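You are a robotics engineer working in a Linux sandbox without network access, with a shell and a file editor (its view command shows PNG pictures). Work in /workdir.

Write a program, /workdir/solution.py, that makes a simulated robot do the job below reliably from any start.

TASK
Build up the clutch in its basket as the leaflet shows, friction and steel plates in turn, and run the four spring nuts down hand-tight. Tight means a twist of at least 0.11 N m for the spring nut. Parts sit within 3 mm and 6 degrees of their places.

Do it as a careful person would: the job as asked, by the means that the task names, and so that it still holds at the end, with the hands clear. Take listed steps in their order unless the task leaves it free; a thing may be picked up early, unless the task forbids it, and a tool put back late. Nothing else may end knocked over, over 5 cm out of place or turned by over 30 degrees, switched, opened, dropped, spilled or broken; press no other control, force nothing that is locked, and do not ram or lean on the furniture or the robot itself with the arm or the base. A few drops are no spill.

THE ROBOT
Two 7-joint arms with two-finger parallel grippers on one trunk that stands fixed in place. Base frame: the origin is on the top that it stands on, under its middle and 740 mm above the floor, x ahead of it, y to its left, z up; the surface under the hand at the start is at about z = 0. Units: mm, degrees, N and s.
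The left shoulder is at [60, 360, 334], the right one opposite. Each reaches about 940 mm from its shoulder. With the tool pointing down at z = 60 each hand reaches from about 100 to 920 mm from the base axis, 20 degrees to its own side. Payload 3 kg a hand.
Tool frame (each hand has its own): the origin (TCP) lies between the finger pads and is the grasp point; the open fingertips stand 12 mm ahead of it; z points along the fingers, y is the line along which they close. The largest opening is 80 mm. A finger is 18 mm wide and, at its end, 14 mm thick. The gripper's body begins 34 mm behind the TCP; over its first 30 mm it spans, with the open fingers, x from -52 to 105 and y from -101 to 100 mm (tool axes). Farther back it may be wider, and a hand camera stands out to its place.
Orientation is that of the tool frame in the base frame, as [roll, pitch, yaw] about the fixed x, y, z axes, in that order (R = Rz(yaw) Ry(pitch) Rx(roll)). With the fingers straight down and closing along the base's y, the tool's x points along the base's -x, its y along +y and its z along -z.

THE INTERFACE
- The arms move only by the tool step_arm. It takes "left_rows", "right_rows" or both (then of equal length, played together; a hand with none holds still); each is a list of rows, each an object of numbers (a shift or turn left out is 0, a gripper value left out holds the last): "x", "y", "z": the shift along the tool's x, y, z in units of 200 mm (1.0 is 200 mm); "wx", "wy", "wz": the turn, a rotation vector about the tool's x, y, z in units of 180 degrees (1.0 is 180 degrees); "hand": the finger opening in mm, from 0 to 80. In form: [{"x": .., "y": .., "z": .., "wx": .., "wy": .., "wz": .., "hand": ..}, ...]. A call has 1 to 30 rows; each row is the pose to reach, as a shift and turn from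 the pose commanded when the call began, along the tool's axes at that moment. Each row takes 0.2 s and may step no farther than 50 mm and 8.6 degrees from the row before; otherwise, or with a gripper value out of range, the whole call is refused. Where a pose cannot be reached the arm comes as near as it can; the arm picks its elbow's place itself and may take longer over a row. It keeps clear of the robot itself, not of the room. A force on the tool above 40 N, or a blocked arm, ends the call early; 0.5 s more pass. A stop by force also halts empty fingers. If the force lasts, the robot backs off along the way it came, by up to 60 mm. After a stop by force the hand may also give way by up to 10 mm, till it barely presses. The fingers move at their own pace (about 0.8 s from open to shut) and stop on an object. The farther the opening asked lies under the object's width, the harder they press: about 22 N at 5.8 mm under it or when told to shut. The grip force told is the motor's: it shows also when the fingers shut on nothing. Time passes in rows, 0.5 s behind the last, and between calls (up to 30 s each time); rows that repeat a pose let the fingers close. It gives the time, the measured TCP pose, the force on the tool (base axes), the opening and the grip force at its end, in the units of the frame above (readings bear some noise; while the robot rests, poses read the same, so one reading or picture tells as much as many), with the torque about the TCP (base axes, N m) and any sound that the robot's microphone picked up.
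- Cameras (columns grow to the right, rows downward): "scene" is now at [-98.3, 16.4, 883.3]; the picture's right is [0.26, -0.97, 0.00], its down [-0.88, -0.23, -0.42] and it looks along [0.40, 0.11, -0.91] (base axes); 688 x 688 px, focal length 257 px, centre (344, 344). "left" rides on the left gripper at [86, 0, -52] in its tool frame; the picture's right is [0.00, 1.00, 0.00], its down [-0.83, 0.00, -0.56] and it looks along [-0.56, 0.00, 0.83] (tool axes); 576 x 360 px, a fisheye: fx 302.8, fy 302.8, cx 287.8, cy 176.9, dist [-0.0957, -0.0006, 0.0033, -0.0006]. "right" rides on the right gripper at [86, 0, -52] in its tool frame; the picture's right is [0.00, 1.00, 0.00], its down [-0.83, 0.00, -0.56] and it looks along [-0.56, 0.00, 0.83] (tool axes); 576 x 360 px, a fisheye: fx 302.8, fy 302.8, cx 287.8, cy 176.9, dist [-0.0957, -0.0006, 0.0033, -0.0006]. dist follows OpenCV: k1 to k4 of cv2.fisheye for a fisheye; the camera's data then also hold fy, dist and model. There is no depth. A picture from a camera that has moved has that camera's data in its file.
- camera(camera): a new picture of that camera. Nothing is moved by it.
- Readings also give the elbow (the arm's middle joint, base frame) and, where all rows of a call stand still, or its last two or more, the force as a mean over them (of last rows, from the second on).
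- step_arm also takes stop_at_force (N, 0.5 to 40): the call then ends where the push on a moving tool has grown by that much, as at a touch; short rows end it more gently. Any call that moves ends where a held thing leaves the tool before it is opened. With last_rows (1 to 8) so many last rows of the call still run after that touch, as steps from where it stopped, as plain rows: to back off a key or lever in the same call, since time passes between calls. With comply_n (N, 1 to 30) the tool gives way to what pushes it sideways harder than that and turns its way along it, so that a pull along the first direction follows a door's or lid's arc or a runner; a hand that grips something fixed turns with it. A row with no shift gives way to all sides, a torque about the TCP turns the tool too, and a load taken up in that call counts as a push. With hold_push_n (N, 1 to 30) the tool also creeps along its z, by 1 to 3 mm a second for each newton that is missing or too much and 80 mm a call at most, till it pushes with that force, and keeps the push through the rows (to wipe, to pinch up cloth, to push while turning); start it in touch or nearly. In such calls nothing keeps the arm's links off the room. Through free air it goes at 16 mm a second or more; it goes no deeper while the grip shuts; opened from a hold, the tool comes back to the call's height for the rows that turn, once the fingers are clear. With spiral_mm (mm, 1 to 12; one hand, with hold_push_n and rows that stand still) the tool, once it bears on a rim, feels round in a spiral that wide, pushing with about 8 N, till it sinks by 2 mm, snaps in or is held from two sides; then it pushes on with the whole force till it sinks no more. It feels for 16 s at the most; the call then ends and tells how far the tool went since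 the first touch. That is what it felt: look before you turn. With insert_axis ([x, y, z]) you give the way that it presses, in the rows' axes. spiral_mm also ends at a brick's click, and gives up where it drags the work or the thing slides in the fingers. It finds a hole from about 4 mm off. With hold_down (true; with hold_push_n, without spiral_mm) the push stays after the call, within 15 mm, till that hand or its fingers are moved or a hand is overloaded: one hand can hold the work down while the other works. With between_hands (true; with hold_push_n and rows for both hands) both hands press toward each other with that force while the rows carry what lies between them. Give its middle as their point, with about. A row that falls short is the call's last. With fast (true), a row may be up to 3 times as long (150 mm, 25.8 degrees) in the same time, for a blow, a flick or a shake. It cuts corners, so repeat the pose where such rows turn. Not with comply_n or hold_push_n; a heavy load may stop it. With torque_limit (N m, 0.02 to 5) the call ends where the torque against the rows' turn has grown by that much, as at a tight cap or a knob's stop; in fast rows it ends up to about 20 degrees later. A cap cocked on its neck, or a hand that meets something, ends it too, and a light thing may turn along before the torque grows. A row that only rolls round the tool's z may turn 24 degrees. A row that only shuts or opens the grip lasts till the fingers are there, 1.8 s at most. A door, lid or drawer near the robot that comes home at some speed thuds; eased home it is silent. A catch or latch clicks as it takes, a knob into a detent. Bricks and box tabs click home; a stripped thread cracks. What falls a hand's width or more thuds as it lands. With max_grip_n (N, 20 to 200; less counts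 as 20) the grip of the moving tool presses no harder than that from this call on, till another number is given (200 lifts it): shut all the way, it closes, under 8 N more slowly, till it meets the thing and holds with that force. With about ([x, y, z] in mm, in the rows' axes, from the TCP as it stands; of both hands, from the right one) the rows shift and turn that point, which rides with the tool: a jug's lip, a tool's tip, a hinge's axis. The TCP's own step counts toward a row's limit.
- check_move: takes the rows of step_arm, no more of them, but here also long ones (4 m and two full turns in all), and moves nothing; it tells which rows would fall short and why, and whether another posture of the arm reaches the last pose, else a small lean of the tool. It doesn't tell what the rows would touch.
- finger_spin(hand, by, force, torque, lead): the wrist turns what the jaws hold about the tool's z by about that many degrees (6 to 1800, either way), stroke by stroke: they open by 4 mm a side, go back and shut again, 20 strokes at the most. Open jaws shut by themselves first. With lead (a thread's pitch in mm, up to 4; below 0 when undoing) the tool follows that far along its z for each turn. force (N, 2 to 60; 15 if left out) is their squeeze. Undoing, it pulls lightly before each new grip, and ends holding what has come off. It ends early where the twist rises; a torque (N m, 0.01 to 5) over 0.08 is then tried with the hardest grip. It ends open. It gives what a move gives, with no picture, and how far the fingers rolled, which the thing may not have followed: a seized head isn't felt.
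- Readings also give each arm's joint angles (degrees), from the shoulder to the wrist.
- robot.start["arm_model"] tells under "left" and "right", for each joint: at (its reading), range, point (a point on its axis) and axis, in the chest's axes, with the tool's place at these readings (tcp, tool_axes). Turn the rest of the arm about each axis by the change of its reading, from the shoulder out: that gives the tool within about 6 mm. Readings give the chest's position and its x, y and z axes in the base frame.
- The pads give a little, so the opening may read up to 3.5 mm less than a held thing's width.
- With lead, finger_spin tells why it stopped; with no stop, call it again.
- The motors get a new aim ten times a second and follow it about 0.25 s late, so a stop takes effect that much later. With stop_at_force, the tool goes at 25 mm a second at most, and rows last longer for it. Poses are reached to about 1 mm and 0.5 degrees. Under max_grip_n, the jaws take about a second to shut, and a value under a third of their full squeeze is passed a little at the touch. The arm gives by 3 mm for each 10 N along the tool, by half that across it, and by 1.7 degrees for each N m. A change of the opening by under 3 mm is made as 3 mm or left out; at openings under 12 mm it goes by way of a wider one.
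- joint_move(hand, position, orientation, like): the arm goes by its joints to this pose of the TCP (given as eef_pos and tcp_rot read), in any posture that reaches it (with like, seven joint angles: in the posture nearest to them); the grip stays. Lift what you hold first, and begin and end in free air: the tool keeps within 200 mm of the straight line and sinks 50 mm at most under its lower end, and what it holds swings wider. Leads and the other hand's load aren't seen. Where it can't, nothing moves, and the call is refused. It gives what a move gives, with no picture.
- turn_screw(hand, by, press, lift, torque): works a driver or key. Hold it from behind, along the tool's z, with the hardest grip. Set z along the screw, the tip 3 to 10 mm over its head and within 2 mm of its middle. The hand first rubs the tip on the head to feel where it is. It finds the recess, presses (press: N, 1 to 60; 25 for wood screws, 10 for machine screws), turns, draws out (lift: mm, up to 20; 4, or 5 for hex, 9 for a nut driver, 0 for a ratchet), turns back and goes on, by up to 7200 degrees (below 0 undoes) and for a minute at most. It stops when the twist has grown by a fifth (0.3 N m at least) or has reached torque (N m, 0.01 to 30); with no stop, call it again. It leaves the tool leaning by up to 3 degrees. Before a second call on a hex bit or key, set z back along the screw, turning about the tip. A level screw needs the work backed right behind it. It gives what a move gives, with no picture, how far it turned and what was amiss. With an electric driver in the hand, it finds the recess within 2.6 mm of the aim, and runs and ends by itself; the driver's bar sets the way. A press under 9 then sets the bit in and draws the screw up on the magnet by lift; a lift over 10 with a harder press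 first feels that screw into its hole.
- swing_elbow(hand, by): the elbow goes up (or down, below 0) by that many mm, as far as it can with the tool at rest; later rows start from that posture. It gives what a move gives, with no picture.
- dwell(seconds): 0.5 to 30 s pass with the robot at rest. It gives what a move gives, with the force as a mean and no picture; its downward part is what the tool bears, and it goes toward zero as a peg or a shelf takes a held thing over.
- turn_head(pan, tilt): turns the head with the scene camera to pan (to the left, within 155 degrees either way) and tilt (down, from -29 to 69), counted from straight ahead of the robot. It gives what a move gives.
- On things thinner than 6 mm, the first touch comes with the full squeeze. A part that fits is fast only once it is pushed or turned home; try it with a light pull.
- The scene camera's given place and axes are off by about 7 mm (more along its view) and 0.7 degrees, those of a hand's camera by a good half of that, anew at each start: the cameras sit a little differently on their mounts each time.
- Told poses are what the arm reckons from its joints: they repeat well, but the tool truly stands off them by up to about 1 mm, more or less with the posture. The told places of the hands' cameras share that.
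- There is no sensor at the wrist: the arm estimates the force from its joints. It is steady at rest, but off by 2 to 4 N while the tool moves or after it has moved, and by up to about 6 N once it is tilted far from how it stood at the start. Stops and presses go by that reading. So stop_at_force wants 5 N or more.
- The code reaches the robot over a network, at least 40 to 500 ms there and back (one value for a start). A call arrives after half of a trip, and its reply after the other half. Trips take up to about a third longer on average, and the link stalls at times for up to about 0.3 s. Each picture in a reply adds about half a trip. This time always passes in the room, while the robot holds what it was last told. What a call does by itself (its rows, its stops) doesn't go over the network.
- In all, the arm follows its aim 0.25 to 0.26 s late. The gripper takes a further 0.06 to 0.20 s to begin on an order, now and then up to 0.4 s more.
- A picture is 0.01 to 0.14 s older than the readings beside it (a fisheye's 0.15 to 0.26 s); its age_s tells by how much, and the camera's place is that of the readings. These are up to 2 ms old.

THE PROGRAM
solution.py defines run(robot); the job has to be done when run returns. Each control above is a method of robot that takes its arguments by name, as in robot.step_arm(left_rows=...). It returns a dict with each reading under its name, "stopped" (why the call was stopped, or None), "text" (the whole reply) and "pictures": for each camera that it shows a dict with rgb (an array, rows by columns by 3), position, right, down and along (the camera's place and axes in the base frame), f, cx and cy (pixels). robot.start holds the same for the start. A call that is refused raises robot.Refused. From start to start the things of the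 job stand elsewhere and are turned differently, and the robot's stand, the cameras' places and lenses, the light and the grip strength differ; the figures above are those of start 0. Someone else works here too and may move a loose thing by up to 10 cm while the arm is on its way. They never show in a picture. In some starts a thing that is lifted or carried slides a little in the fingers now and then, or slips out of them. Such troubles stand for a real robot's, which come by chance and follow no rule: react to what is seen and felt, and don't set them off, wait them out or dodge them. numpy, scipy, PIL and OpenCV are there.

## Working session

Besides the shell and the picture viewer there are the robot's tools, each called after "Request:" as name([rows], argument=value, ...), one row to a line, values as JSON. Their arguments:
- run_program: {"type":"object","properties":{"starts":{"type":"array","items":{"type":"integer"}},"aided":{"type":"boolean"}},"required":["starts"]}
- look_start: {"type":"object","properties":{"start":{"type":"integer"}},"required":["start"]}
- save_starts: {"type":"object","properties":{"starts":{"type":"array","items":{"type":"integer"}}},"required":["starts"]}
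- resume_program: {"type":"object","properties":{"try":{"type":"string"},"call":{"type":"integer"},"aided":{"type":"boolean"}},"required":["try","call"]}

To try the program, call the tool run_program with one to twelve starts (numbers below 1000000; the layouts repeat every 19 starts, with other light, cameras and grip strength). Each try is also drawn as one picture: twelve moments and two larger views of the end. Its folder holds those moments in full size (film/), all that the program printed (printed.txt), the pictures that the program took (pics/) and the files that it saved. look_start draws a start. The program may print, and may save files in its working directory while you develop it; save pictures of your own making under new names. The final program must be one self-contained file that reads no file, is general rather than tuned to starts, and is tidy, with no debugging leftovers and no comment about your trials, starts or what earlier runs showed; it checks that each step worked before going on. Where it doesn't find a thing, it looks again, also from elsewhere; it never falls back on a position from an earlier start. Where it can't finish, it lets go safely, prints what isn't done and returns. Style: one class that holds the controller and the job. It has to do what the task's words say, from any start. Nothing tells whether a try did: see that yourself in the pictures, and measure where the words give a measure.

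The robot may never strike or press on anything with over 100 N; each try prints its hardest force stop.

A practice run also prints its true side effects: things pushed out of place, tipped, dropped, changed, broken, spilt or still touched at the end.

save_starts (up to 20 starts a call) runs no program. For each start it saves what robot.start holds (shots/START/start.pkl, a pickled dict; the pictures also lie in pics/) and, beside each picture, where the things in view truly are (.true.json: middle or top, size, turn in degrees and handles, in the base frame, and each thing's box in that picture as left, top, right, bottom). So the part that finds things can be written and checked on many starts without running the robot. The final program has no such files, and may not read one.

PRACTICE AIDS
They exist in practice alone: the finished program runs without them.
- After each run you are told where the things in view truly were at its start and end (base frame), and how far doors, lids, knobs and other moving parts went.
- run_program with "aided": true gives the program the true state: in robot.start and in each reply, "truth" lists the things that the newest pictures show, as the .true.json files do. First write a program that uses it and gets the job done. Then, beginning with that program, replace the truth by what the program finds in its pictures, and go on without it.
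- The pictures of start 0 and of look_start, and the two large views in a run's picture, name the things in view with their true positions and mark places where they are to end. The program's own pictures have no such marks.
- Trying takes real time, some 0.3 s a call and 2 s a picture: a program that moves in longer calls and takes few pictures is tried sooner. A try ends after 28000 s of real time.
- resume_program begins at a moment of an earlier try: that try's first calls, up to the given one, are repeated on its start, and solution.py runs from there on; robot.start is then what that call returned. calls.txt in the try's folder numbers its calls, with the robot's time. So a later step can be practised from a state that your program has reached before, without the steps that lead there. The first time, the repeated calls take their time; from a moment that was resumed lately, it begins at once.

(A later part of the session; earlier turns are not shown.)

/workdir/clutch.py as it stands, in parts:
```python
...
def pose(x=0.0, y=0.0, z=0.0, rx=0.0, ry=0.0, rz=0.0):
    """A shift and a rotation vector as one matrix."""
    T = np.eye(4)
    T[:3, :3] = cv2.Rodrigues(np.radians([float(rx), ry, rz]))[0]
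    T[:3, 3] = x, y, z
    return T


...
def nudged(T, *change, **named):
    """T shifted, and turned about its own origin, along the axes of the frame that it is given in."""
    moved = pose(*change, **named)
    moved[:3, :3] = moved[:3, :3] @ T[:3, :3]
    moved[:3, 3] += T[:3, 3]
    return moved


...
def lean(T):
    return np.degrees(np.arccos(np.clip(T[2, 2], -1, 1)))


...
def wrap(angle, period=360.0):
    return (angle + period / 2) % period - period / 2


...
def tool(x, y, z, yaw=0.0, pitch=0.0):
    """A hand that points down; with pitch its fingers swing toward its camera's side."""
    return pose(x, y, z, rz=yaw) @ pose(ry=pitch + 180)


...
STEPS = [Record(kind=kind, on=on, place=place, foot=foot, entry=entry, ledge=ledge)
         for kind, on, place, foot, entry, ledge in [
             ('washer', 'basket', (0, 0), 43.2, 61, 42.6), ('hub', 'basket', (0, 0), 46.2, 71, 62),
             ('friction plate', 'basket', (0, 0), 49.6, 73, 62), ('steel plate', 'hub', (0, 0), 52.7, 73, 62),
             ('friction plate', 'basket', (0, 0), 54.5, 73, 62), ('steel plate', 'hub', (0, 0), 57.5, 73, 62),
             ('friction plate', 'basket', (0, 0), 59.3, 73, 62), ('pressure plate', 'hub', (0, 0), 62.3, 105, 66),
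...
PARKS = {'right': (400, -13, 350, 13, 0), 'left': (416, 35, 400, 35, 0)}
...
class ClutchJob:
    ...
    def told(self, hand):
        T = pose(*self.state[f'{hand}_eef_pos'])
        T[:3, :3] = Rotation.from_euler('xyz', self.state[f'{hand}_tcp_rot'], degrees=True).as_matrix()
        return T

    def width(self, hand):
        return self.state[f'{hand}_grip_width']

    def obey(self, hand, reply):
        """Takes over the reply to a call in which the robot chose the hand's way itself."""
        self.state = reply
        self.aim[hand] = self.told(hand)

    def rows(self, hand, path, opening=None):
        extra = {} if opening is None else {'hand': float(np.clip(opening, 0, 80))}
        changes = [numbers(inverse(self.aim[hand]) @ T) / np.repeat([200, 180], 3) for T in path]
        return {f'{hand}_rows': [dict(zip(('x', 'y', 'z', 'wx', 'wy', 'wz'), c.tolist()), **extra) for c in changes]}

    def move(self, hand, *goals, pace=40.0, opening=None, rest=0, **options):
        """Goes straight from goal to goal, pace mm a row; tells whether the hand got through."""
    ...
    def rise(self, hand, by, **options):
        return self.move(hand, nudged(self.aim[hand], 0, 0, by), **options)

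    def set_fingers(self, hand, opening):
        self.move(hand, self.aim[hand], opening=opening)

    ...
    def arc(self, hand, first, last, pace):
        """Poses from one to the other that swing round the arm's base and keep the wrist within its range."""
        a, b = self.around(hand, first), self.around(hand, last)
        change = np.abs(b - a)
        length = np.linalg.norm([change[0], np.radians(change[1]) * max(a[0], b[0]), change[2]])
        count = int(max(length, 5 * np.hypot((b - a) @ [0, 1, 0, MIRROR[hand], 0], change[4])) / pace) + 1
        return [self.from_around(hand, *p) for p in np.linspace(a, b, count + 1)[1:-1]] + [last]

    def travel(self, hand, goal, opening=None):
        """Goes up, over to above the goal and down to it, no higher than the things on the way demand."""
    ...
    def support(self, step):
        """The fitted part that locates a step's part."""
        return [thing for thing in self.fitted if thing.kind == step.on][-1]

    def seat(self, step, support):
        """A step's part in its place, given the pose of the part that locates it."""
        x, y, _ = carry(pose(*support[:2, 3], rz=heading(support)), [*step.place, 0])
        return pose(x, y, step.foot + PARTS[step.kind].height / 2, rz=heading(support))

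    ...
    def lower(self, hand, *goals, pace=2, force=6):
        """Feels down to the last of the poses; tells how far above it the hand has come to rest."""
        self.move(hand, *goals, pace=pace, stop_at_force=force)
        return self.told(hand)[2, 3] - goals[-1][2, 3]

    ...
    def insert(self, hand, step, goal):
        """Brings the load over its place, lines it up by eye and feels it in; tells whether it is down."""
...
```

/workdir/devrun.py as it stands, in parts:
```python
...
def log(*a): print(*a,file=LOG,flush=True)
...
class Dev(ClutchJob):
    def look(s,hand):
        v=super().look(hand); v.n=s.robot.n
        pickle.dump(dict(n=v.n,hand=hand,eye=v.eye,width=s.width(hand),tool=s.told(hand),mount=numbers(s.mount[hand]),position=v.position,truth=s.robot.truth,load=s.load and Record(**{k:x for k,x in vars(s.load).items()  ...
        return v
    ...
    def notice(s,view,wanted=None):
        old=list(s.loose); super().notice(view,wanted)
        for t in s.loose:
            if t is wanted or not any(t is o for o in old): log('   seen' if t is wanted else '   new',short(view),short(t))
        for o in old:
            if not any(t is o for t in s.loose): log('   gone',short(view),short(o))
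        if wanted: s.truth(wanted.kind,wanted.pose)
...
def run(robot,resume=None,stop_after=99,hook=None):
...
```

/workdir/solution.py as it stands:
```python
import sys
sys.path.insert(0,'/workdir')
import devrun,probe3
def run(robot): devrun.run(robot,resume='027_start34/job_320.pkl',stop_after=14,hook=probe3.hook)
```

Request:
resume_program(try="027_start34", call=320, aided=false)

```text
start 34: the program ran to its end; ended at 687 s after 62 calls; force stops 0; side effects: none; picture: runs/033_start34/film.png
truly, at the start (base frame, mm): thrust washer middle [340.0, 5.0, 18.0], turned -90.0 degrees; clutch hub middle [282.0, 295.0, 39.0], turned -90.0 degrees; friction plate middle [460.0, 450.0, 18.0], turned -90.0 degrees; steel plate middle [460.0, -30.0, 17.0], turned -90.0 degrees; friction plate middle [460.0, 290.0, 18.0], turned -90.0 degrees; steel plate middle [460.0, -190.0, 17.0], turned -90.0 degrees; friction plate middle [460.0, 130.0, 18.0], turned -90.0 degrees; pressure plate middle [279.0, 496.0, 17.0], turned 72.0 degrees; lifter plate middle [260.0, -5.0, 14.0], turned -90.0 degrees; clutch spring middle [278.0, -211.0, 21.0], turned -175.0 degrees; clutch spring middle [269.0, -272.0, 21.0], turned 79.0 degrees; clutch spring middle [93.0, -166.0, 12.0], turned 145.0 degrees; clutch spring middle [228.0, -286.0, 21.0], turned -22.0 degrees; release bearing middle [355.0, -105.0, 14.0], turned -90.0 degrees; push pin middle [335.0, -210.0, 18.0], turned -32.0 degrees; spring nut middle [54.0, -236.0, 8.0], turned -89.0 degrees
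truly, at the end (base frame, mm): clutch hub middle [282.0, 130.0, 76.0], turned -90.0 degrees; friction plate middle [283.0, 130.0, 56.0], turned -90.0 degrees; friction plate middle [282.0, 130.0, 51.0], turned -90.0 degrees; friction plate middle [282.0, 130.0, 61.0], turned -90.0 degrees; pressure plate middle [283.0, 130.0, 70.0], turned 89.0 degrees; lifter plate middle [282.0, 131.0, 95.0], turned 0.0 degrees; clutch spring middle [301.0, 149.0, 78.0], turned -116.0 degrees; clutch spring middle [264.0, 149.0, 78.0], turned 150.0 degrees; clutch spring middle [263.0, 112.0, 78.0], turned -141.0 degrees; clutch spring middle [300.0, 112.0, 78.0], turned 53.0 degrees; release bearing middle [355.0, -105.0, 14.0], turned -90.0 degrees; push pin middle [335.0, -210.0, 18.0], turned -31.0 degrees; spring nut middle [54.0, -236.0, 8.0], turned -89.0 degrees; spring nut middle [269.0, -108.0, 17.0], turned -40.0 degrees; spring nut middle [318.0, -279.0, 17.0], turned 123.0 degrees; spring nut middle [123.0, -107.0, 8.0], turned -12.0 degrees
fitted 13 calls 382 t 687 cpu 1 mem 143
```

```bash
cd /workdir; grep -a "AX" runs/033_start34/log.txt | cut -c1-150
```

```text
AX dx 0 open 29 tips 8.9 aim 8.9 [2.7, 1.2, 1.2] 0.1 29.5 None
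AX dx 0 open 29 tips 7.2 aim 6.9 [3.7, 0.8, 1.1] 0.1 29.5 None
AX dx 0 open 29 tips 5.4 aim 4.9 [4.4, 0.5, 1.1] 0.1 29.5 None
AX dx 0 open 29 tips 3.1 aim 2.9 [3.9, 1.0, 0.5] 0.0 29.5 None
AX dx 0 open 29 tips 1.2 aim 0.9 [3.7, 0.2, 0.2] 0.1 29.5 None
AX dx 0 open 0 tips 10.7 aim 8.9 [2.3, 0.0, 2.3] 30.1 14.8 None
AX dx 0 open 0 tips 10.4 aim 6.9 [1.4, 0.9, 10.1] 29.5 14.8 None
AX dx 0 open 0 tips 9.4 aim 4.9 [0.2, 0.8, 19.7] 30.4 14.8 None
AX dx 0 open 0 tips 9.4 aim 2.9 [0.4, 0.9, 23.2] 30.3 14.8 None
AX dx 0 open 0 tips 8.9 aim 0.9 [-0.1, 1.0, 30.0] 29.7 14.8 None
AX dx 3 open 29 tips 9.6 aim 8.9 [3.8, 0.7, -0.9] 0.2 29.0 None
AX dx 3 open 29 tips 7.6 aim 6.9 [3.5, 0.7, 0.5] 0.0 29.0 None
AX dx 3 open 29 tips 5.0 aim 4.9 [3.0, 0.4, 1.4] 0.1 29.0 None
AX dx 3 open 29 tips 2.8 aim 2.9 [2.9, -0.2, 1.7] 0.0 29.0 None
AX dx 3 open 29 tips 1.1 aim 0.9 [2.7, -0.7, 1.8] 0.1 29.0 None
AX dx 3 open 0 tips 10.9 aim 9.1 [2.2, 0.3, 7.1] 29.9 14.8 None
AX dx 3 open 0 tips 10.1 aim 7.1 [1.3, 0.6, 14.1] 29.6 14.8 None
AX dx 3 open 0 tips 9.5 aim 5.1 [0.3, 0.6, 18.2] 30.1 14.8 None
AX dx 3 open 0 tips 9.5 aim 3.1 [0.0, 0.8, 25.0] 30.4 14.8 None
AX dx 3 open 0 tips 6.3 aim 1.1 [0.8, 0.2, 15.5] 29.8 15.8 None
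AX lim 8 tips 10.9 aim 10.8 [2.1, -0.2, 0.1] stopped in row 3 (right hand): the force on the tool changed by as much as was asked; the commanded pose 
AX lim 12 tips 10.6 aim 10.6 [2.4, -0.2, 0.6] stopped in row 3 (right hand): the force on the tool changed by as much as was asked; the commanded pose
AX lim 16 tips 9.4 aim 9.4 [1.1, 2.0, 1.4] stopped in row 5 (right hand): the force on the tool changed by as much as was asked; the commanded pose no
AX lim 20 tips 9.5 aim 9.6 [1.0, 1.8, 0.5] stopped in row 4 (right hand): the force on the tool changed by as much as was asked; the commanded pose no
AX lim 25 tips 9.4 aim 9.4 [1.8, 0.5, -0.1] stopped in row 5 (right hand): the force on the tool changed by as much as was asked; the commanded pose n
AX lim 30 tips 9.5 aim 9.6 [1.4, 0.6, 1.1] stopped in row 5 (right hand): the force on the tool changed by as much as was asked; the commanded pose no
AX lim 35 tips 9.2 aim 9.2 [0.9, 1.2, -0.2] stopped in row 5 (right hand): the force on the tool changed by as much as was asked; the commanded pose n
```

```bash
cd /workdir; cat > probe3.py <<'E'
from devrun import *
def hook(j):
    hand='right'; R=j.robot
    t=min([t for t in j.loose if t.kind=='nut' and lean(t.pose)<10],key=lambda t:np.hypot(t.pose[0,3]-318,t.pose[1,3]+279))
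    j.travel(hand,tool(*t.pose[:2,3],80,20),30); j.notice(j.look(hand),t)
    x,y,z=t.pose[:3,3]; f=z-7.5
    for tips in (12.5,11,9.5,8.5,7.5,6.5,5.5,4.5,3,1.5):
        j.move(hand,tool(x,y,f+tips+12,20),opening=29,pace=3,rest=1); j.set_fingers(hand,0)
        out=['tips %.1f w %.1f:'%(j.told(hand)[2,3]-12-f,j.width(hand))]
        for i in range(9 if tips in (8.5,7.5,6.5,5.5) else 0):
            ok=j.move(hand,nudged(j.aim[hand],0,0,-1.5),pace=1)
            h=j.told(hand)[2,3]-12-f
            out.append('%.1f/%.0fN/%.1f'%(h,j.state[hand+'_contact_force'][2],j.width(hand)))
            if h<1.5 or not ok: break
        log('AX',*out)
        j.move(hand,nudged(j.told(hand),0,0,0.5),pace=3); j.set_fingers(hand,29)
E
```

```text
(no output)
```

Request:
resume_program(try="027_start34", call=320, aided=false)

```text
start 34: the program ran to its end; ended at 694 s after 74 calls; force stops 2, the hardest at 40 N; side effects: none; picture: runs/034_start34/film.png
truly, at the start (base frame, mm): thrust washer middle [340.0, 5.0, 18.0], turned -90.0 degrees; clutch hub middle [282.0, 295.0, 39.0], turned -90.0 degrees; friction plate middle [460.0, 450.0, 18.0], turned -90.0 degrees; steel plate middle [460.0, -30.0, 17.0], turned -90.0 degrees; friction plate middle [460.0, 290.0, 18.0], turned -90.0 degrees; steel plate middle [460.0, -190.0, 17.0], turned -90.0 degrees; friction plate middle [460.0, 130.0, 18.0], turned -90.0 degrees; pressure plate middle [279.0, 496.0, 17.0], turned 72.0 degrees; lifter plate middle [260.0, -5.0, 14.0], turned -90.0 degrees; clutch spring middle [278.0, -211.0, 21.0], turned -175.0 degrees; clutch spring middle [269.0, -272.0, 21.0], turned 79.0 degrees; clutch spring middle [93.0, -166.0, 12.0], turned 145.0 degrees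; clutch spring middle [228.0, -286.0, 21.0], turned -22.0 degrees; release bearing middle [355.0, -105.0, 14.0], turned -90.0 degrees; push pin middle [335.0, -210.0, 18.0], turned -32.0 degrees; spring nut middle [54.0, -236.0, 8.0], turned -89.0 degrees
truly, at the end (base frame, mm): clutch hub middle [282.0, 130.0, 76.0], turned -90.0 degrees; friction plate middle [283.0, 130.0, 56.0], turned -90.0 degrees; friction plate middle [283.0, 130.0, 51.0], turned -90.0 degrees; friction plate middle [282.0, 130.0, 61.0], turned -90.0 degrees; pressure plate middle [283.0, 130.0, 70.0], turned 89.0 degrees; lifter plate middle [282.0, 131.0, 95.0], turned 0.0 degrees; clutch spring middle [301.0, 149.0, 78.0], turned -116.0 degrees; clutch spring middle [264.0, 149.0, 78.0], turned 150.0 degrees; clutch spring middle [263.0, 112.0, 78.0], turned -141.0 degrees; clutch spring middle [300.0, 112.0, 78.0], turned 53.0 degrees; release bearing middle [355.0, -105.0, 14.0], turned -90.0 degrees; push pin middle [335.0, -210.0, 18.0], turned -31.0 degrees; spring nut middle [54.0, -236.0, 8.0], turned -89.0 degrees; spring nut middle [269.0, -108.0, 17.0], turned -40.0 degrees; spring nut middle [318.0, -278.0, 17.0], turned 122.0 degrees; spring nut middle [123.0, -107.0, 8.0], turned -12.0 degrees
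fitted 13 calls 394 t 694 cpu 1 mem 143
```

```bash
cd /workdir; grep -a "AX" runs/034_start34/log.txt | cut -c1-200
```

```text
AX tips 12.0 w 14.8:
AX tips 11.3 w 14.8:
AX tips 10.1 w 14.8:
AX tips 8.4 w 15.0: 8.3/4N/15.0 8.3/12N/15.0 8.1/15N/15.0 6.6/16N/15.0 5.2/16N/15.0 3.9/16N/15.0 3.3/21N/15.0 3.1/24N/15.0 0.7/2N/15.2
AX tips 9.4 w 14.8: 9.3/4N/14.8 9.2/14N/14.8 9.2/18N/14.8 9.2/27N/14.8 9.1/30N/14.8 4.2/18N/15.2 3.3/20N/15.0 3.1/26N/15.0 0.7/22N/15.2
AX tips 6.7 w 15.0: 6.7/5N/15.0 6.6/13N/15.0 6.3/16N/15.0 5.0/16N/15.0 3.6/17N/15.0 3.4/21N/15.0 0.6/0N/15.2
AX tips 7.0 w 15.0: 6.9/1N/15.0 6.9/10N/15.0 6.5/13N/15.0 4.9/14N/15.0 3.5/15N/15.0 3.2/19N/15.0 0.5/21N/15.0
AX tips 4.8 w 15.0:
AX tips 3.7 w 15.0:
AX tips 2.3 w 15.2:
```

```bash
cd /workdir; grep -ah " w 1[4-7]\.[0-9] [1-9][0-9]\.[0-9]" -m1 runs/02[57]_*/log.txt | sed 's/.* w //' | cut -c1-10 | tr '\n' ';'; cat > probe4.py <<'E'
from devrun import *
def hook(j):
    j.stop_after=14
    def tighten(hand,step):
        R=j.robot
        x,y,_=j.seat(step,j.seen_site[hand]@j.support(step).pose)[:3,3]
        def home(z=114): j.move(hand,*j.arc(hand,j.aim[hand],tool(x,y,z,135),35),opening=25,pace=6,rest=1)
        def gauge(tag):
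            j.move(hand,nudged(j.aim[hand],0,0,22),opening=50,pace=8); j.look(hand)
            t=[t for t in R.truth if t['name']=='spring nut' and t['centre'][2]>90]; h=[t['yaw'] for t in R.truth if t['name']=='clutch hub']
            log('GA',tag,[(u['centre'],u['yaw']) for u in t],h); j.move(hand,nudged(j.aim[hand],0,0,0),opening=25); home()
        def twist(tag,z=114,grip=200,down=0,by=40,step=4,**kw):
            home(z); j.move(hand,j.aim[hand],opening=0,max_grip_n=grip)
            if down: j.move(hand,nudged(j.aim[hand],0,0,-down),pace=1.5)
            f0=j.state[hand+'_contact_force'][2]
            path=[j.aim[hand]@pose(rz=step*i) for i in range(1,by//step+1)]
            j.obey(hand,R.step_arm(**j.rows(hand,path),**kw)); s=j.state
            log('GA   z %.1f F %.0f %.0f grip'%(j.told(hand)[2,3],f0,s[hand+'_contact_force'][2]),s[hand+'_grip_force'],j.width(hand))
            j.set_fingers(hand,25); gauge(tag)
        j.obey(hand,R.finger_spin(hand=hand,by=1800,lead=1)); gauge('1800')
        for f,by in ((5,300),(5,200),(5,150),(8,60),(12,60),(16,60),(20,60)):
            j.obey(hand,R.finger_spin(hand=hand,by=by,force=f)); gauge('force %d rolled %d %s'%(f,j.state['fingers rolled'],bool(j.state['stopped'])))
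        twist('grip20',grip=20); twist('grip20 again',grip=20); twist('grip20 long',grip=20,by=96,step=8); twist('grip20 fast',grip=20,by=96,step=24)
        twist('grip20 press',z=116.5,grip=20,down=5); twist('grip20 press',z=116.5,grip=20,down=5)
        twist('grip25',grip=25); twist('grip30'); twist('grip30'); twist('grip30 fast',by=96,step=24)
        twist('grip30 press',z=116.5,down=6); twist('grip30 press',z=116.5,down=6)
        return True
    j.tighten=tighten
    j.run()
E
sed -i 's/probe3/probe4/g' solution.py
```

```text
17.3 27.3 ;17.2 27.0 ;17.1 28.2 ;16.8 38.0 ;17.2 21.1 ;17.2 20.7 ;17.3 33.3 ;17.3 21.1 ;17.2 40.5 ;17.0 42.5 ;17.1 31.6 ;16.8 38.6 ;17.6 20.8 ;17.0 30.4 ;17.3 40.5 ;17.5 22.7 ;17.0 31.9 ;17.4 31.1 ;17.3 28.1 ;17.0 40.7 ;17.0 38.0 ;17.4 22.7 ;
```

Request:
resume_program(try="027_start34", call=320, aided=true)

```text
start 34: the program ran to its end; ended at 960 s after 158 calls; force stops 0; side effects: none; picture: runs/035_start34/film.png
truly, at the start (base frame, mm): thrust washer middle [340.0, 5.0, 18.0], turned -90.0 degrees; clutch hub middle [282.0, 295.0, 39.0], turned -90.0 degrees; friction plate middle [460.0, 450.0, 18.0], turned -90.0 degrees; steel plate middle [460.0, -30.0, 17.0], turned -90.0 degrees; friction plate middle [460.0, 290.0, 18.0], turned -90.0 degrees; steel plate middle [460.0, -190.0, 17.0], turned -90.0 degrees; friction plate middle [460.0, 130.0, 18.0], turned -90.0 degrees; pressure plate middle [279.0, 496.0, 17.0], turned 72.0 degrees; lifter plate middle [260.0, -5.0, 14.0], turned -90.0 degrees; clutch spring middle [278.0, -211.0, 21.0], turned -175.0 degrees; clutch spring middle [269.0, -272.0, 21.0], turned 79.0 degrees; clutch spring middle [93.0, -166.0, 12.0], turned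 145.0 degrees; clutch spring middle [228.0, -286.0, 21.0], turned -22.0 degrees; release bearing middle [355.0, -105.0, 14.0], turned -90.0 degrees; push pin middle [335.0, -210.0, 18.0], turned -32.0 degrees; spring nut middle [54.0, -236.0, 8.0], turned -89.0 degrees
truly, at the end (base frame, mm): clutch hub middle [282.0, 130.0, 76.0], turned -90.0 degrees; friction plate middle [282.0, 130.0, 56.0], turned -90.0 degrees; friction plate middle [282.0, 130.0, 51.0], turned -90.0 degrees; friction plate middle [282.0, 130.0, 61.0], turned -90.0 degrees; pressure plate middle [282.0, 130.0, 70.0], turned 89.0 degrees; lifter plate middle [282.0, 131.0, 95.0], turned 0.0 degrees; clutch spring middle [300.0, 149.0, 78.0], turned -116.0 degrees; clutch spring middle [264.0, 149.0, 78.0], turned 150.0 degrees; clutch spring middle [264.0, 112.0, 78.0], turned -141.0 degrees; clutch spring middle [300.0, 112.0, 78.0], turned 53.0 degrees; release bearing middle [355.0, -105.0, 14.0], turned -90.0 degrees; push pin middle [335.0, -210.0, 18.0], turned -32.0 degrees; spring nut middle [54.0, -236.0, 8.0], turned -89.0 degrees; spring nut middle [300.0, 149.0, 102.0], turned -18.0 degrees; spring nut middle [318.0, -279.0, 17.0], turned 121.0 degrees; spring nut middle [123.0, -107.0, 8.0], turned -12.0 degrees
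Not finished: dev stop. Still to fit: nut, nut, nut, bearing, pin
fitted 14 calls 478 t 960 cpu 5 mem 235
```

```bash
cd /workdir; grep -a "GA\|Error" runs/035_start34/log.txt | cut -c1-200
```

```text
GA 1800 [([301.0, 148.0, 105.0], -6.0)] [-91.0]
GA force 5 rolled 300 False [([301.0, 148.0, 105.0], 53.0)] [-91.0]
GA force 5 rolled 200 False [([301.0, 148.0, 104.0], -144.0)] [-91.0]
GA force 5 rolled 150 False [([300.0, 148.0, 104.0], 65.0)] [-90.0]
GA force 8 rolled 60 False [([300.0, 149.0, 103.0], 5.0)] [-89.0]
GA force 12 rolled 60 False [([300.0, 149.0, 103.0], -54.0)] [-90.0]
GA force 16 rolled 60 False [([301.0, 149.0, 103.0], -114.0)] [-90.0]
GA force 20 rolled 60 False [([300.0, 148.0, 103.0], -174.0)] [-90.0]
GA   z 113.9 F 1 -0 grip 18.4 15.2
GA grip20 [([300.0, 149.0, 103.0], 148.0)] [-89.0]
GA   z 113.8 F 1 -1 grip 19.4 15.2
GA grip20 again [([300.0, 148.0, 103.0], 109.0)] [-90.0]
GA   z 113.8 F 0 -1 grip 19.1 15.0
GA grip20 long [([300.0, 148.0, 102.0], 13.0)] [-89.0]
GA   z 114.0 F -2 -2 grip 17.8 15.5
GA grip20 fast [([300.0, 149.0, 102.0], -6.0)] [-90.0]
GA   z 116.2 F 7 7 grip 19.2 15.0
GA grip20 press [([300.0, 148.0, 102.0], -7.0)] [-91.0]
GA   z 112.0 F 8 4 grip 18.5 15.2
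GA grip20 press [([300.0, 149.0, 102.0], -8.0)] [-90.0]
GA   z 114.0 F 1 1 grip 24.4 15.0
GA grip25 [([300.0, 148.0, 102.0], -10.0)] [-91.0]
GA   z 113.4 F 2 -2 grip 30.1 14.8
GA grip30 [([300.0, 148.0, 102.0], -11.0)] [-91.0]
GA   z 114.5 F 1 -2 grip 30.2 14.8
GA grip30 [([300.0, 149.0, 102.0], -11.0)] [-89.0]
GA   z 113.9 F 0 0 grip 30.2 15.2
GA grip30 fast [([300.0, 148.0, 102.0], -14.0)] [-91.0]
GA   z 115.8 F 9 8 grip 29.8 14.5
GA grip30 press [([300.0, 148.0, 102.0], -15.0)] [-91.0]
GA   z 111.9 F 12 8 grip 30.1 14.8
GA grip30 press [([300.0, 149.0, 102.0], -18.0)] [-90.0]
```

```bash
cd /workdir; cat > probe5.py <<'E'
from devrun import *
class P:
    def __init__(s,j):
        s.j=j; s.h='right'; s.R=j.robot; j.aim={h:j.told(h) for h in PARKS}; j.parked={'left'}; j.load=None
        st=STEPS[13]; s.x,s.y,_=j.seat(st,j.seen_site[s.h]@j.support(st).pose)[:3,3]
        j.travel(s.h,tool(s.x,s.y,136,135),50); s.gauge('start')
    def home(s,z=114,op=25,yaw=150,dx=0):
        j=s.j; j.move(s.h,*j.arc(s.h,j.aim[s.h],tool(s.x,s.y,max(j.aim[s.h][2,3],z),yaw),35),opening=op,max_grip_n=200); j.move(s.h,tool(s.x,s.y,z,yaw)@pose(dx),pace=4,rest=1)
    def gauge(s,tag):
        j=s.j; j.move(s.h,nudged(j.aim[s.h],0,0,136-j.aim[s.h][2,3]),opening=50,pace=8); j.look(s.h); R=s.R
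        t=[t for t in R.truth if t['name']=='spring nut' and t['centre'][2]>90]; h=[wrap(t['yaw'],90) for t in R.truth if t['name']=='clutch hub']
        log('GA',tag,[u['yaw']-h[0] for u in t],h)
    def roll(s,by,step,**kw):
        j=s.j; path=[j.aim[s.h]@pose(rz=np.sign(by)*step*i) for i in range(1,abs(by)//step+1)]
        j.obey(s.h,s.R.step_arm(**j.rows(s.h,path),**kw)); st=j.state
        return 'z%.1f F%.0f g%.0f w%.1f %s'%(j.told(s.h)[2,3],st['right_contact_force'][2],st['right_grip_force'],j.width(s.h),str(st['stopped'] or '')[:60])
    def loosen(s,tag=False):
        s.home(yaw=90); s.j.set_fingers(s.h,0); s.roll(-40,8); s.j.set_fingers(s.h,25)
        if tag: s.gauge('loosened')
    def grip(s,z=114,g=20,by=96,step=8,dx=0,**kw):
        s.home(z,dx=dx); s.j.move(s.h,s.j.aim[s.h],opening=0,max_grip_n=g); r=s.roll(by,step,**kw); s.j.set_fingers(s.h,25); s.gauge('grip z%s g%s by%s step%s dx%s %s %s'%(z,g,by,step,dx,kw,r))
    def top(s,op,push,by=120,step=8):
        s.home(126,op); s.j.lower(s.h,tool(s.x,s.y,119,150))
        s.j.obey(s.h,s.R.step_arm(**s.j.rows(s.h,[s.j.aim[s.h]]*8),hold_push_n=push)); r=s.roll(by,step,hold_push_n=push); s.j.rise(s.h,12,pace=4); s.gauge('top op%s push%s %s'%(op,push,r))
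def hook(j):
    p=P(j); p.loosen(True)
    p.grip(step=4); p.grip(step=4); p.grip(step=24,by=144); p.grip(step=24,by=144);p.grip(step=24,by=144)
    p.loosen(True); p.top(0,30); p.top(10,30)
    p.loosen(True); p.top(12,30)
    p.loosen(True); p.grip(z=117.5,hold_push_n=12); p.grip(z=117.5,hold_push_n=16); p.grip(z=119,hold_push_n=20)
    p.loosen(True); p.grip(dx=3); p.grip(z=112)
E
cat > solution.py <<'E'
import sys
sys.path.insert(0,'/workdir')
import devrun,probe5
def run(robot): devrun.run(robot,resume='027_start34/job_320.pkl',hook=probe5.hook)
E
tail -3 runs/035_start34/calls.txt
```

```text
476 952.6 s camera
477 959.2 s step_arm
478 960.1 s joint_move
```

Request:
resume_program(try="035_start34", call=478, aided=true)

```text
start 34: the program ran to its end; ended at 1177 s after 132 calls; force stops 0; side effects: none; picture: runs/036_start34/film.png
truly, at the start (base frame, mm): thrust washer middle [340.0, 5.0, 18.0], turned -90.0 degrees; clutch hub middle [282.0, 295.0, 39.0], turned -90.0 degrees; friction plate middle [460.0, 450.0, 18.0], turned -90.0 degrees; steel plate middle [460.0, -30.0, 17.0], turned -90.0 degrees; friction plate middle [460.0, 290.0, 18.0], turned -90.0 degrees; steel plate middle [460.0, -190.0, 17.0], turned -90.0 degrees; friction plate middle [460.0, 130.0, 18.0], turned -90.0 degrees; pressure plate middle [279.0, 496.0, 17.0], turned 72.0 degrees; lifter plate middle [260.0, -5.0, 14.0], turned -90.0 degrees; clutch spring middle [278.0, -211.0, 21.0], turned -175.0 degrees; clutch spring middle [269.0, -272.0, 21.0], turned 79.0 degrees; clutch spring middle [93.0, -166.0, 12.0], turned 145.0 degrees; clutch spring middle [228.0, -286.0, 21.0], turned -22.0 degrees; release bearing middle [355.0,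 -105.0, 14.0], turned -90.0 degrees; push pin middle [335.0, -210.0, 18.0], turned -32.0 degrees; spring nut middle [54.0, -236.0, 8.0], turned -89.0 degrees
truly, at the end (base frame, mm): clutch hub middle [282.0, 130.0, 76.0], turned -91.0 degrees; friction plate middle [282.0, 130.0, 56.0], turned -91.0 degrees; friction plate middle [282.0, 130.0, 51.0], turned -91.0 degrees; friction plate middle [282.0, 130.0, 61.0], turned -91.0 degrees; pressure plate middle [282.0, 130.0, 70.0], turned 88.0 degrees; lifter plate middle [282.0, 131.0, 95.0], turned -1.0 degrees; clutch spring middle [300.0, 149.0, 78.0], turned -118.0 degrees; clutch spring middle [264.0, 150.0, 78.0], turned 148.0 degrees; clutch spring middle [264.0, 113.0, 78.0], turned -143.0 degrees; clutch spring middle [299.0, 112.0, 78.0], turned 52.0 degrees; release bearing middle [355.0, -105.0, 14.0], turned -90.0 degrees; push pin middle [335.0, -210.0, 18.0], turned -32.0 degrees; spring nut middle [54.0, -236.0, 8.0], turned -89.0 degrees; spring nut middle [300.0, 148.0, 102.0], turned -26.0 degrees; spring nut middle [318.0, -279.0, 17.0], turned 121.0 degrees; spring nut middle [123.0, -107.0, 8.0], turned -12.0 degrees
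fitted 13 calls 452 t 1177 cpu 3 mem 143
```

```bash
cd /workdir; grep -a "GA\|Error" runs/036_start34/log.txt | cut -c1-200
```

```text
GA start [-18.0] [0.0]
GA loosened [-18.0] [1.0]
GA grip z114 g20 by96 step4 dx0 {} z114.0 F-0 g19 w15.0  [-18.0] [-1.0]
GA grip z114 g20 by96 step4 dx0 {} z114.2 F-1 g19 w15.0  [-18.0] [0.0]
GA grip z114 g20 by144 step24 dx0 {} z114.1 F1 g17 w15.0  [-18.0] [0.0]
GA grip z114 g20 by144 step24 dx0 {} z114.3 F-0 g16 w15.0  [-18.0] [-1.0]
GA grip z114 g20 by144 step24 dx0 {} z113.6 F1 g15 w15.0  [-18.0] [-1.0]
GA loosened [-18.0] [1.0]
GA top op0 push30 z122.1 F29 g24 w0.0  [-18.0] [1.0]
GA top op10 push30 z121.2 F29 g1 w10.5  [-18.0] [1.0]
GA loosened [19.0] [1.0]
GA top op12 push30 z121.0 F26 g0 w10.8  [-3.0] [1.0]
GA loosened [36.0] [1.0]
GA grip z117.5 g20 by96 step8 dx0 {'hold_push_n': 12} z111.3 F8 g19 w15.2  [-2.0] [-1.0]
GA grip z117.5 g20 by96 step8 dx0 {'hold_push_n': 16} z111.5 F14 g18 w15.2  [-35.0] [0.0]
GA grip z119 g20 by96 step8 dx0 {'hold_push_n': 20} z111.5 F20 g16 w15.2  [-45.0] [0.0]
GA loosened [-24.0] [0.0]
GA grip z114 g20 by96 step8 dx3 {} z112.7 F0 g18 w15.2  [-24.0] [-1.0]
GA grip z112 g20 by96 step8 dx0 {} z112.2 F-2 g19 w15.2  [-25.0] [-1.0]
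```

```bash
cd /workdir; python3 - <<'E'
s=open('probe5.py').read()
s=s[:s.index('def hook')]+'''
def hook(j):
    p=P(j)
    def free():
        p.home(113,yaw=90); j.set_fingers('right',0); r=p.roll(-72,8,hold_push_n=20); j.set_fingers('right',25); j.rise('right',4,pace=2); p.gauge('freed '+r)
    def undo(g):
        p.home(yaw=90); j.move('right',j.aim['right'],opening=0,max_grip_n=g); r=p.roll(-24,4); j.set_fingers('right',25); p.gauge('undo %d %s'%(g,r))
    free(); p.grip(); p.grip(); undo(20); free()
    p.grip(g=200); p.grip(g=200); undo(20); undo(25); undo(200); free()
    p.grip(); p.home(113); j.obey('right',p.R.step_arm(**j.rows('right',[j.aim['right']]*12),hold_push_n=25)); log('GA pushed',j.told('right')[2,3],j.state['right_contact_force']); j.rise('right',6,pace=2); p.gauge('after push')
    p.grip()
    p.grip(z=113,hold_push_n=10); p.grip(z=113,hold_push_n=15); p.grip(z=113,hold_push_n=20); p.grip(z=113,hold_push_n=28); p.grip(g=200)
    undo(20); undo(25); undo(200); undo(200); undo(200)
'''
open('probe5.py','w').write(s)
E
```

```text
(no output)
```

Request:
resume_program(try="035_start34", call=478, aided=true)

```text
start 34: the program ran to its end; ended at 1224 s after 173 calls; force stops 0; side effects: none; picture: runs/037_start34/film.png
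truly, at the start (base frame, mm): thrust washer middle [340.0, 5.0, 18.0], turned -90.0 degrees; clutch hub middle [282.0, 295.0, 39.0], turned -90.0 degrees; friction plate middle [460.0, 450.0, 18.0], turned -90.0 degrees; steel plate middle [460.0, -30.0, 17.0], turned -90.0 degrees; friction plate middle [460.0, 290.0, 18.0], turned -90.0 degrees; steel plate middle [460.0, -190.0, 17.0], turned -90.0 degrees; friction plate middle [460.0, 130.0, 18.0], turned -90.0 degrees; pressure plate middle [279.0, 496.0, 17.0], turned 72.0 degrees; lifter plate middle [260.0, -5.0, 14.0], turned -90.0 degrees; clutch spring middle [278.0, -211.0, 21.0], turned -175.0 degrees; clutch spring middle [269.0, -272.0, 21.0], turned 79.0 degrees; clutch spring middle [93.0, -166.0, 12.0], turned 145.0 degrees; clutch spring middle [228.0, -286.0, 21.0], turned -22.0 degrees; release bearing middle [355.0, -105.0, 14.0], turned -90.0 degrees; push pin middle [335.0, -210.0, 18.0], turned -32.0 degrees; spring nut middle [54.0, -236.0, 8.0], turned -89.0 degrees
truly, at the end (base frame, mm): clutch hub middle [282.0, 131.0, 76.0], turned -89.0 degrees; friction plate middle [282.0, 131.0, 56.0], turned -89.0 degrees; friction plate middle [282.0, 131.0, 51.0], turned -89.0 degrees; friction plate middle [282.0, 131.0, 61.0], turned -89.0 degrees; pressure plate middle [282.0, 131.0, 70.0], turned 90.0 degrees; lifter plate middle [282.0, 132.0, 95.0], turned 1.0 degrees; clutch spring middle [299.0, 150.0, 78.0], turned -115.0 degrees; clutch spring middle [263.0, 150.0, 78.0], turned 151.0 degrees; clutch spring middle [265.0, 113.0, 78.0], turned -141.0 degrees; clutch spring middle [300.0, 113.0, 78.0], turned 55.0 degrees; release bearing middle [355.0, -105.0, 14.0], turned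 -90.0 degrees; spring nut middle [54.0, -236.0, 8.0], turned -89.0 degrees; spring nut middle [300.0, 150.0, 102.0], turned -58.0 degrees; spring nut middle [318.0, -279.0, 17.0], turned 121.0 degrees; spring nut middle [123.0, -107.0, 8.0], turned -12.0 degrees; clutch basket middle [282.0, 131.0, 40.0], turned -90.0 degrees
fitted 13 calls 493 t 1224 cpu 2 mem 143
```

```bash
cd /workdir; grep -a "GA\|Error" runs/037_start34/log.txt | cut -c1-200
```

```text
GA start [-18.0] [0.0]
GA freed z111.6 F21 g30 w15.0  [35.0] [0.0]
GA grip z114 g20 by96 step8 dx0 {} z111.8 F4 g18 w15.2  [-21.0] [-1.0]
GA grip z114 g20 by96 step8 dx0 {} z113.7 F1 g18 w15.2  [-22.0] [-1.0]
GA undo 20 z113.7 F-1 g18 w15.5  [-22.0] [1.0]
GA freed z111.7 F22 g30 w15.0  [35.0] [1.0]
GA grip z114 g200 by96 step8 dx0 {} z111.8 F1 g30 w15.0  [-45.0] [-1.0]
GA grip z114 g200 by96 step8 dx0 {} z113.6 F-0 g30 w15.0  [-45.0] [-1.0]
GA undo 20 z113.9 F-2 g17 w15.0  [-45.0] [1.0]
GA undo 25 z114.1 F-1 g24 w15.0  [-44.0] [1.0]
GA undo 200 z114.0 F-1 g30 w14.8  [-44.0] [1.0]
GA freed z111.6 F22 g30 w15.0  [-34.0] [0.0]
GA grip z114 g20 by96 step8 dx0 {} z111.9 F2 g18 w15.5  [-38.0] [0.0]
GA pushed 111.4 [0.0, -4.9, 26.1]
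GA after push [-38.0] [0.0]
GA grip z114 g20 by96 step8 dx0 {} z111.8 F6 g18 w15.2  [-43.0] [-1.0]
GA grip z113 g20 by96 step8 dx0 {'hold_push_n': 10} z111.8 F10 g17 w15.2  [-47.0] [0.0]
GA grip z113 g20 by96 step8 dx0 {'hold_push_n': 15} z111.9 F14 g17 w15.0  [-56.0] [0.0]
GA grip z113 g20 by96 step8 dx0 {'hold_push_n': 20} z111.6 F21 g18 w15.0  [-57.0] [0.0]
GA grip z113 g20 by96 step8 dx0 {'hold_push_n': 28} z111.5 F27 g17 w15.0  [-59.0] [0.0]
GA grip z114 g200 by96 step8 dx0 {} z111.4 F7 g30 w14.8  [-60.0] [-1.0]
GA undo 20 z112.8 F1 g18 w15.2  [-60.0] [1.0]
GA undo 25 z114.4 F1 g20 w15.2  [-60.0] [1.0]
GA undo 200 z113.9 F1 g30 w15.0  [-59.0] [1.0]
GA undo 200 z114.6 F2 g30 w15.0  [-59.0] [1.0]
GA undo 200 z113.6 F2 g30 w15.0  [-59.0] [1.0]
```

```bash
cd /workdir; python3 - <<'E'
s=open('probe5.py').read()
s=s.replace("opening=50,pace=8); j.look(s.h)","opening=50,pace=8,rest=2); j.aim[s.h]=j.told(s.h); j.look(s.h)")
s=s[:s.index('def hook')]+'''
def hook(j):
    p=P(j); h='right'
    def free():
        p.home(113,yaw=90); j.set_fingers(h,0); r=p.roll(-48,8,hold_push_n=20); j.set_fingers(h,25); j.rise(h,4,pace=2); p.gauge('freed '+r)
    def undo(g):
        p.home(yaw=90); j.move(h,j.aim[h],opening=0,max_grip_n=g); r=p.roll(-24,4); j.set_fingers(h,25); p.gauge('undo %d %s'%(g,r))
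    def deep(z,g,n):
        p.home(114,yaw=45); out=[]
        for i in range(n):
            j.move(h,tool(p.x,p.y,z,52),opening=25,pace=2,rest=1); j.move(h,j.aim[h],opening=0,max_grip_n=g); out.append(p.roll(14,7)); j.set_fingers(h,25)
        p.gauge('deep %s %s'%(z,out[-2:]))
    free(); p.grip(z=114); p.grip(z=113); deep(113,20,2); deep(111,20,3); deep(109,20,3); deep(107.5,20,3); undo(200)
    free(); p.grip(z=114,g=200); p.grip(z=112.6,g=200); free()
    p.grip(z=114); p.grip(z=113,hold_push_n=20); undo(20); undo(25); undo(200); undo(200)
'''
open('probe5.py','w').write(s)
E
```

```text
(no output)
```

Request:
resume_program(try="035_start34", call=478, aided=true)

```text
start 34: the program ran to its end; ended at 1187 s after 164 calls; force stops 0; side effects: none; picture: runs/038_start34/film.png
truly, at the start (base frame, mm): thrust washer middle [340.0, 5.0, 18.0], turned -90.0 degrees; clutch hub middle [282.0, 295.0, 39.0], turned -90.0 degrees; friction plate middle [460.0, 450.0, 18.0], turned -90.0 degrees; steel plate middle [460.0, -30.0, 17.0], turned -90.0 degrees; friction plate middle [460.0, 290.0, 18.0], turned -90.0 degrees; steel plate middle [460.0, -190.0, 17.0], turned -90.0 degrees; friction plate middle [460.0, 130.0, 18.0], turned -90.0 degrees; pressure plate middle [279.0, 496.0, 17.0], turned 72.0 degrees; lifter plate middle [260.0, -5.0, 14.0], turned -90.0 degrees; clutch spring middle [278.0, -211.0, 21.0], turned -175.0 degrees; clutch spring middle [269.0, -272.0, 21.0], turned 79.0 degrees; clutch spring middle [93.0, -166.0, 12.0], turned 145.0 degrees; clutch spring middle [228.0, -286.0, 21.0], turned -22.0 degrees; release bearing middle [355.0, -105.0, 14.0], turned -90.0 degrees; push pin middle [335.0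, -210.0, 18.0], turned -32.0 degrees; spring nut middle [54.0, -236.0, 8.0], turned -89.0 degrees
truly, at the end (base frame, mm): clutch hub middle [282.0, 130.0, 76.0], turned -89.0 degrees; friction plate middle [282.0, 130.0, 56.0], turned -89.0 degrees; friction plate middle [282.0, 130.0, 51.0], turned -89.0 degrees; friction plate middle [282.0, 130.0, 61.0], turned -89.0 degrees; pressure plate middle [282.0, 130.0, 70.0], turned 90.0 degrees; lifter plate middle [281.0, 131.0, 95.0], turned 1.0 degrees; clutch spring middle [299.0, 149.0, 78.0], turned -116.0 degrees; clutch spring middle [263.0, 149.0, 78.0], turned 150.0 degrees; clutch spring middle [265.0, 112.0, 78.0], turned -139.0 degrees; clutch spring middle [300.0, 112.0, 78.0], turned 54.0 degrees; release bearing middle [355.0, -105.0, 14.0], turned -90.0 degrees; spring nut middle [54.0, -236.0, 8.0], turned -89.0 degrees; spring nut middle [300.0, 149.0, 102.0], turned -35.0 degrees; spring nut middle [318.0, -279.0, 17.0], turned 121.0 degrees; spring nut middle [123.0, -107.0, 8.0], turned -12.0 degrees; clutch basket middle [282.0, 130.0, 40.0], turned -90.0 degrees
fitted 13 calls 484 t 1186 cpu 2 mem 143
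```

```bash
cd /workdir; grep -a "GA\|Error" runs/038_start34/log.txt | cut -c1-200
```

```text
GA start [-18.0] [0.0]
GA freed z111.7 F19 g30 w15.0  [11.0] [1.0]
GA grip z114 g20 by96 step8 dx0 {} z113.7 F-0 g18 w15.2  [-3.0] [-1.0]
GA grip z113 g20 by96 step8 dx0 {} z113.9 F1 g19 w15.2  [-4.0] [-1.0]
GA deep 113 ['z113.2 F-3 g19 w15.5 ', 'z112.9 F-2 g18 w15.5 '] [-4.0] [0.0]
GA deep 111 ['z110.8 F2 g19 w15.5 ', 'z110.9 F-3 g18 w15.5 '] [-5.0] [0.0]
GA deep 109 ['z109.6 F-0 g18 w15.5 ', 'z108.6 F-2 g19 w15.5 '] [-6.0] [0.0]
GA deep 107.5 ['z107.4 F0 g20 w15.5 ', 'z107.5 F-2 g19 w15.5 '] [-10.0] [0.0]
GA undo 200 z114.2 F-1 g30 w15.0  [-8.0] [1.0]
GA freed z111.7 F18 g30 w14.8  [27.0] [1.0]
GA grip z114 g200 by96 step8 dx0 {} z113.7 F0 g30 w14.8  [-10.0] [-1.0]
GA grip z112.6 g200 by96 step8 dx0 {} z112.5 F-1 g30 w14.8  [-11.0] [-1.0]
GA freed z111.6 F20 g30 w15.0  [14.0] [0.0]
GA grip z114 g20 by96 step8 dx0 {} z113.8 F0 g19 w15.2  [-2.0] [-1.0]
GA grip z113 g20 by96 step8 dx0 {'hold_push_n': 20} z111.6 F18 g19 w15.2  [-37.0] [0.0]
GA undo 20 z113.7 F-0 g19 w15.2  [-37.0] [1.0]
GA undo 25 z114.1 F0 g20 w15.2  [-36.0] [1.0]
GA undo 200 z114.2 F-2 g30 w15.0  [-36.0] [1.0]
GA undo 200 z114.1 F2 g30 w15.0  [-36.0] [1.0]
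```

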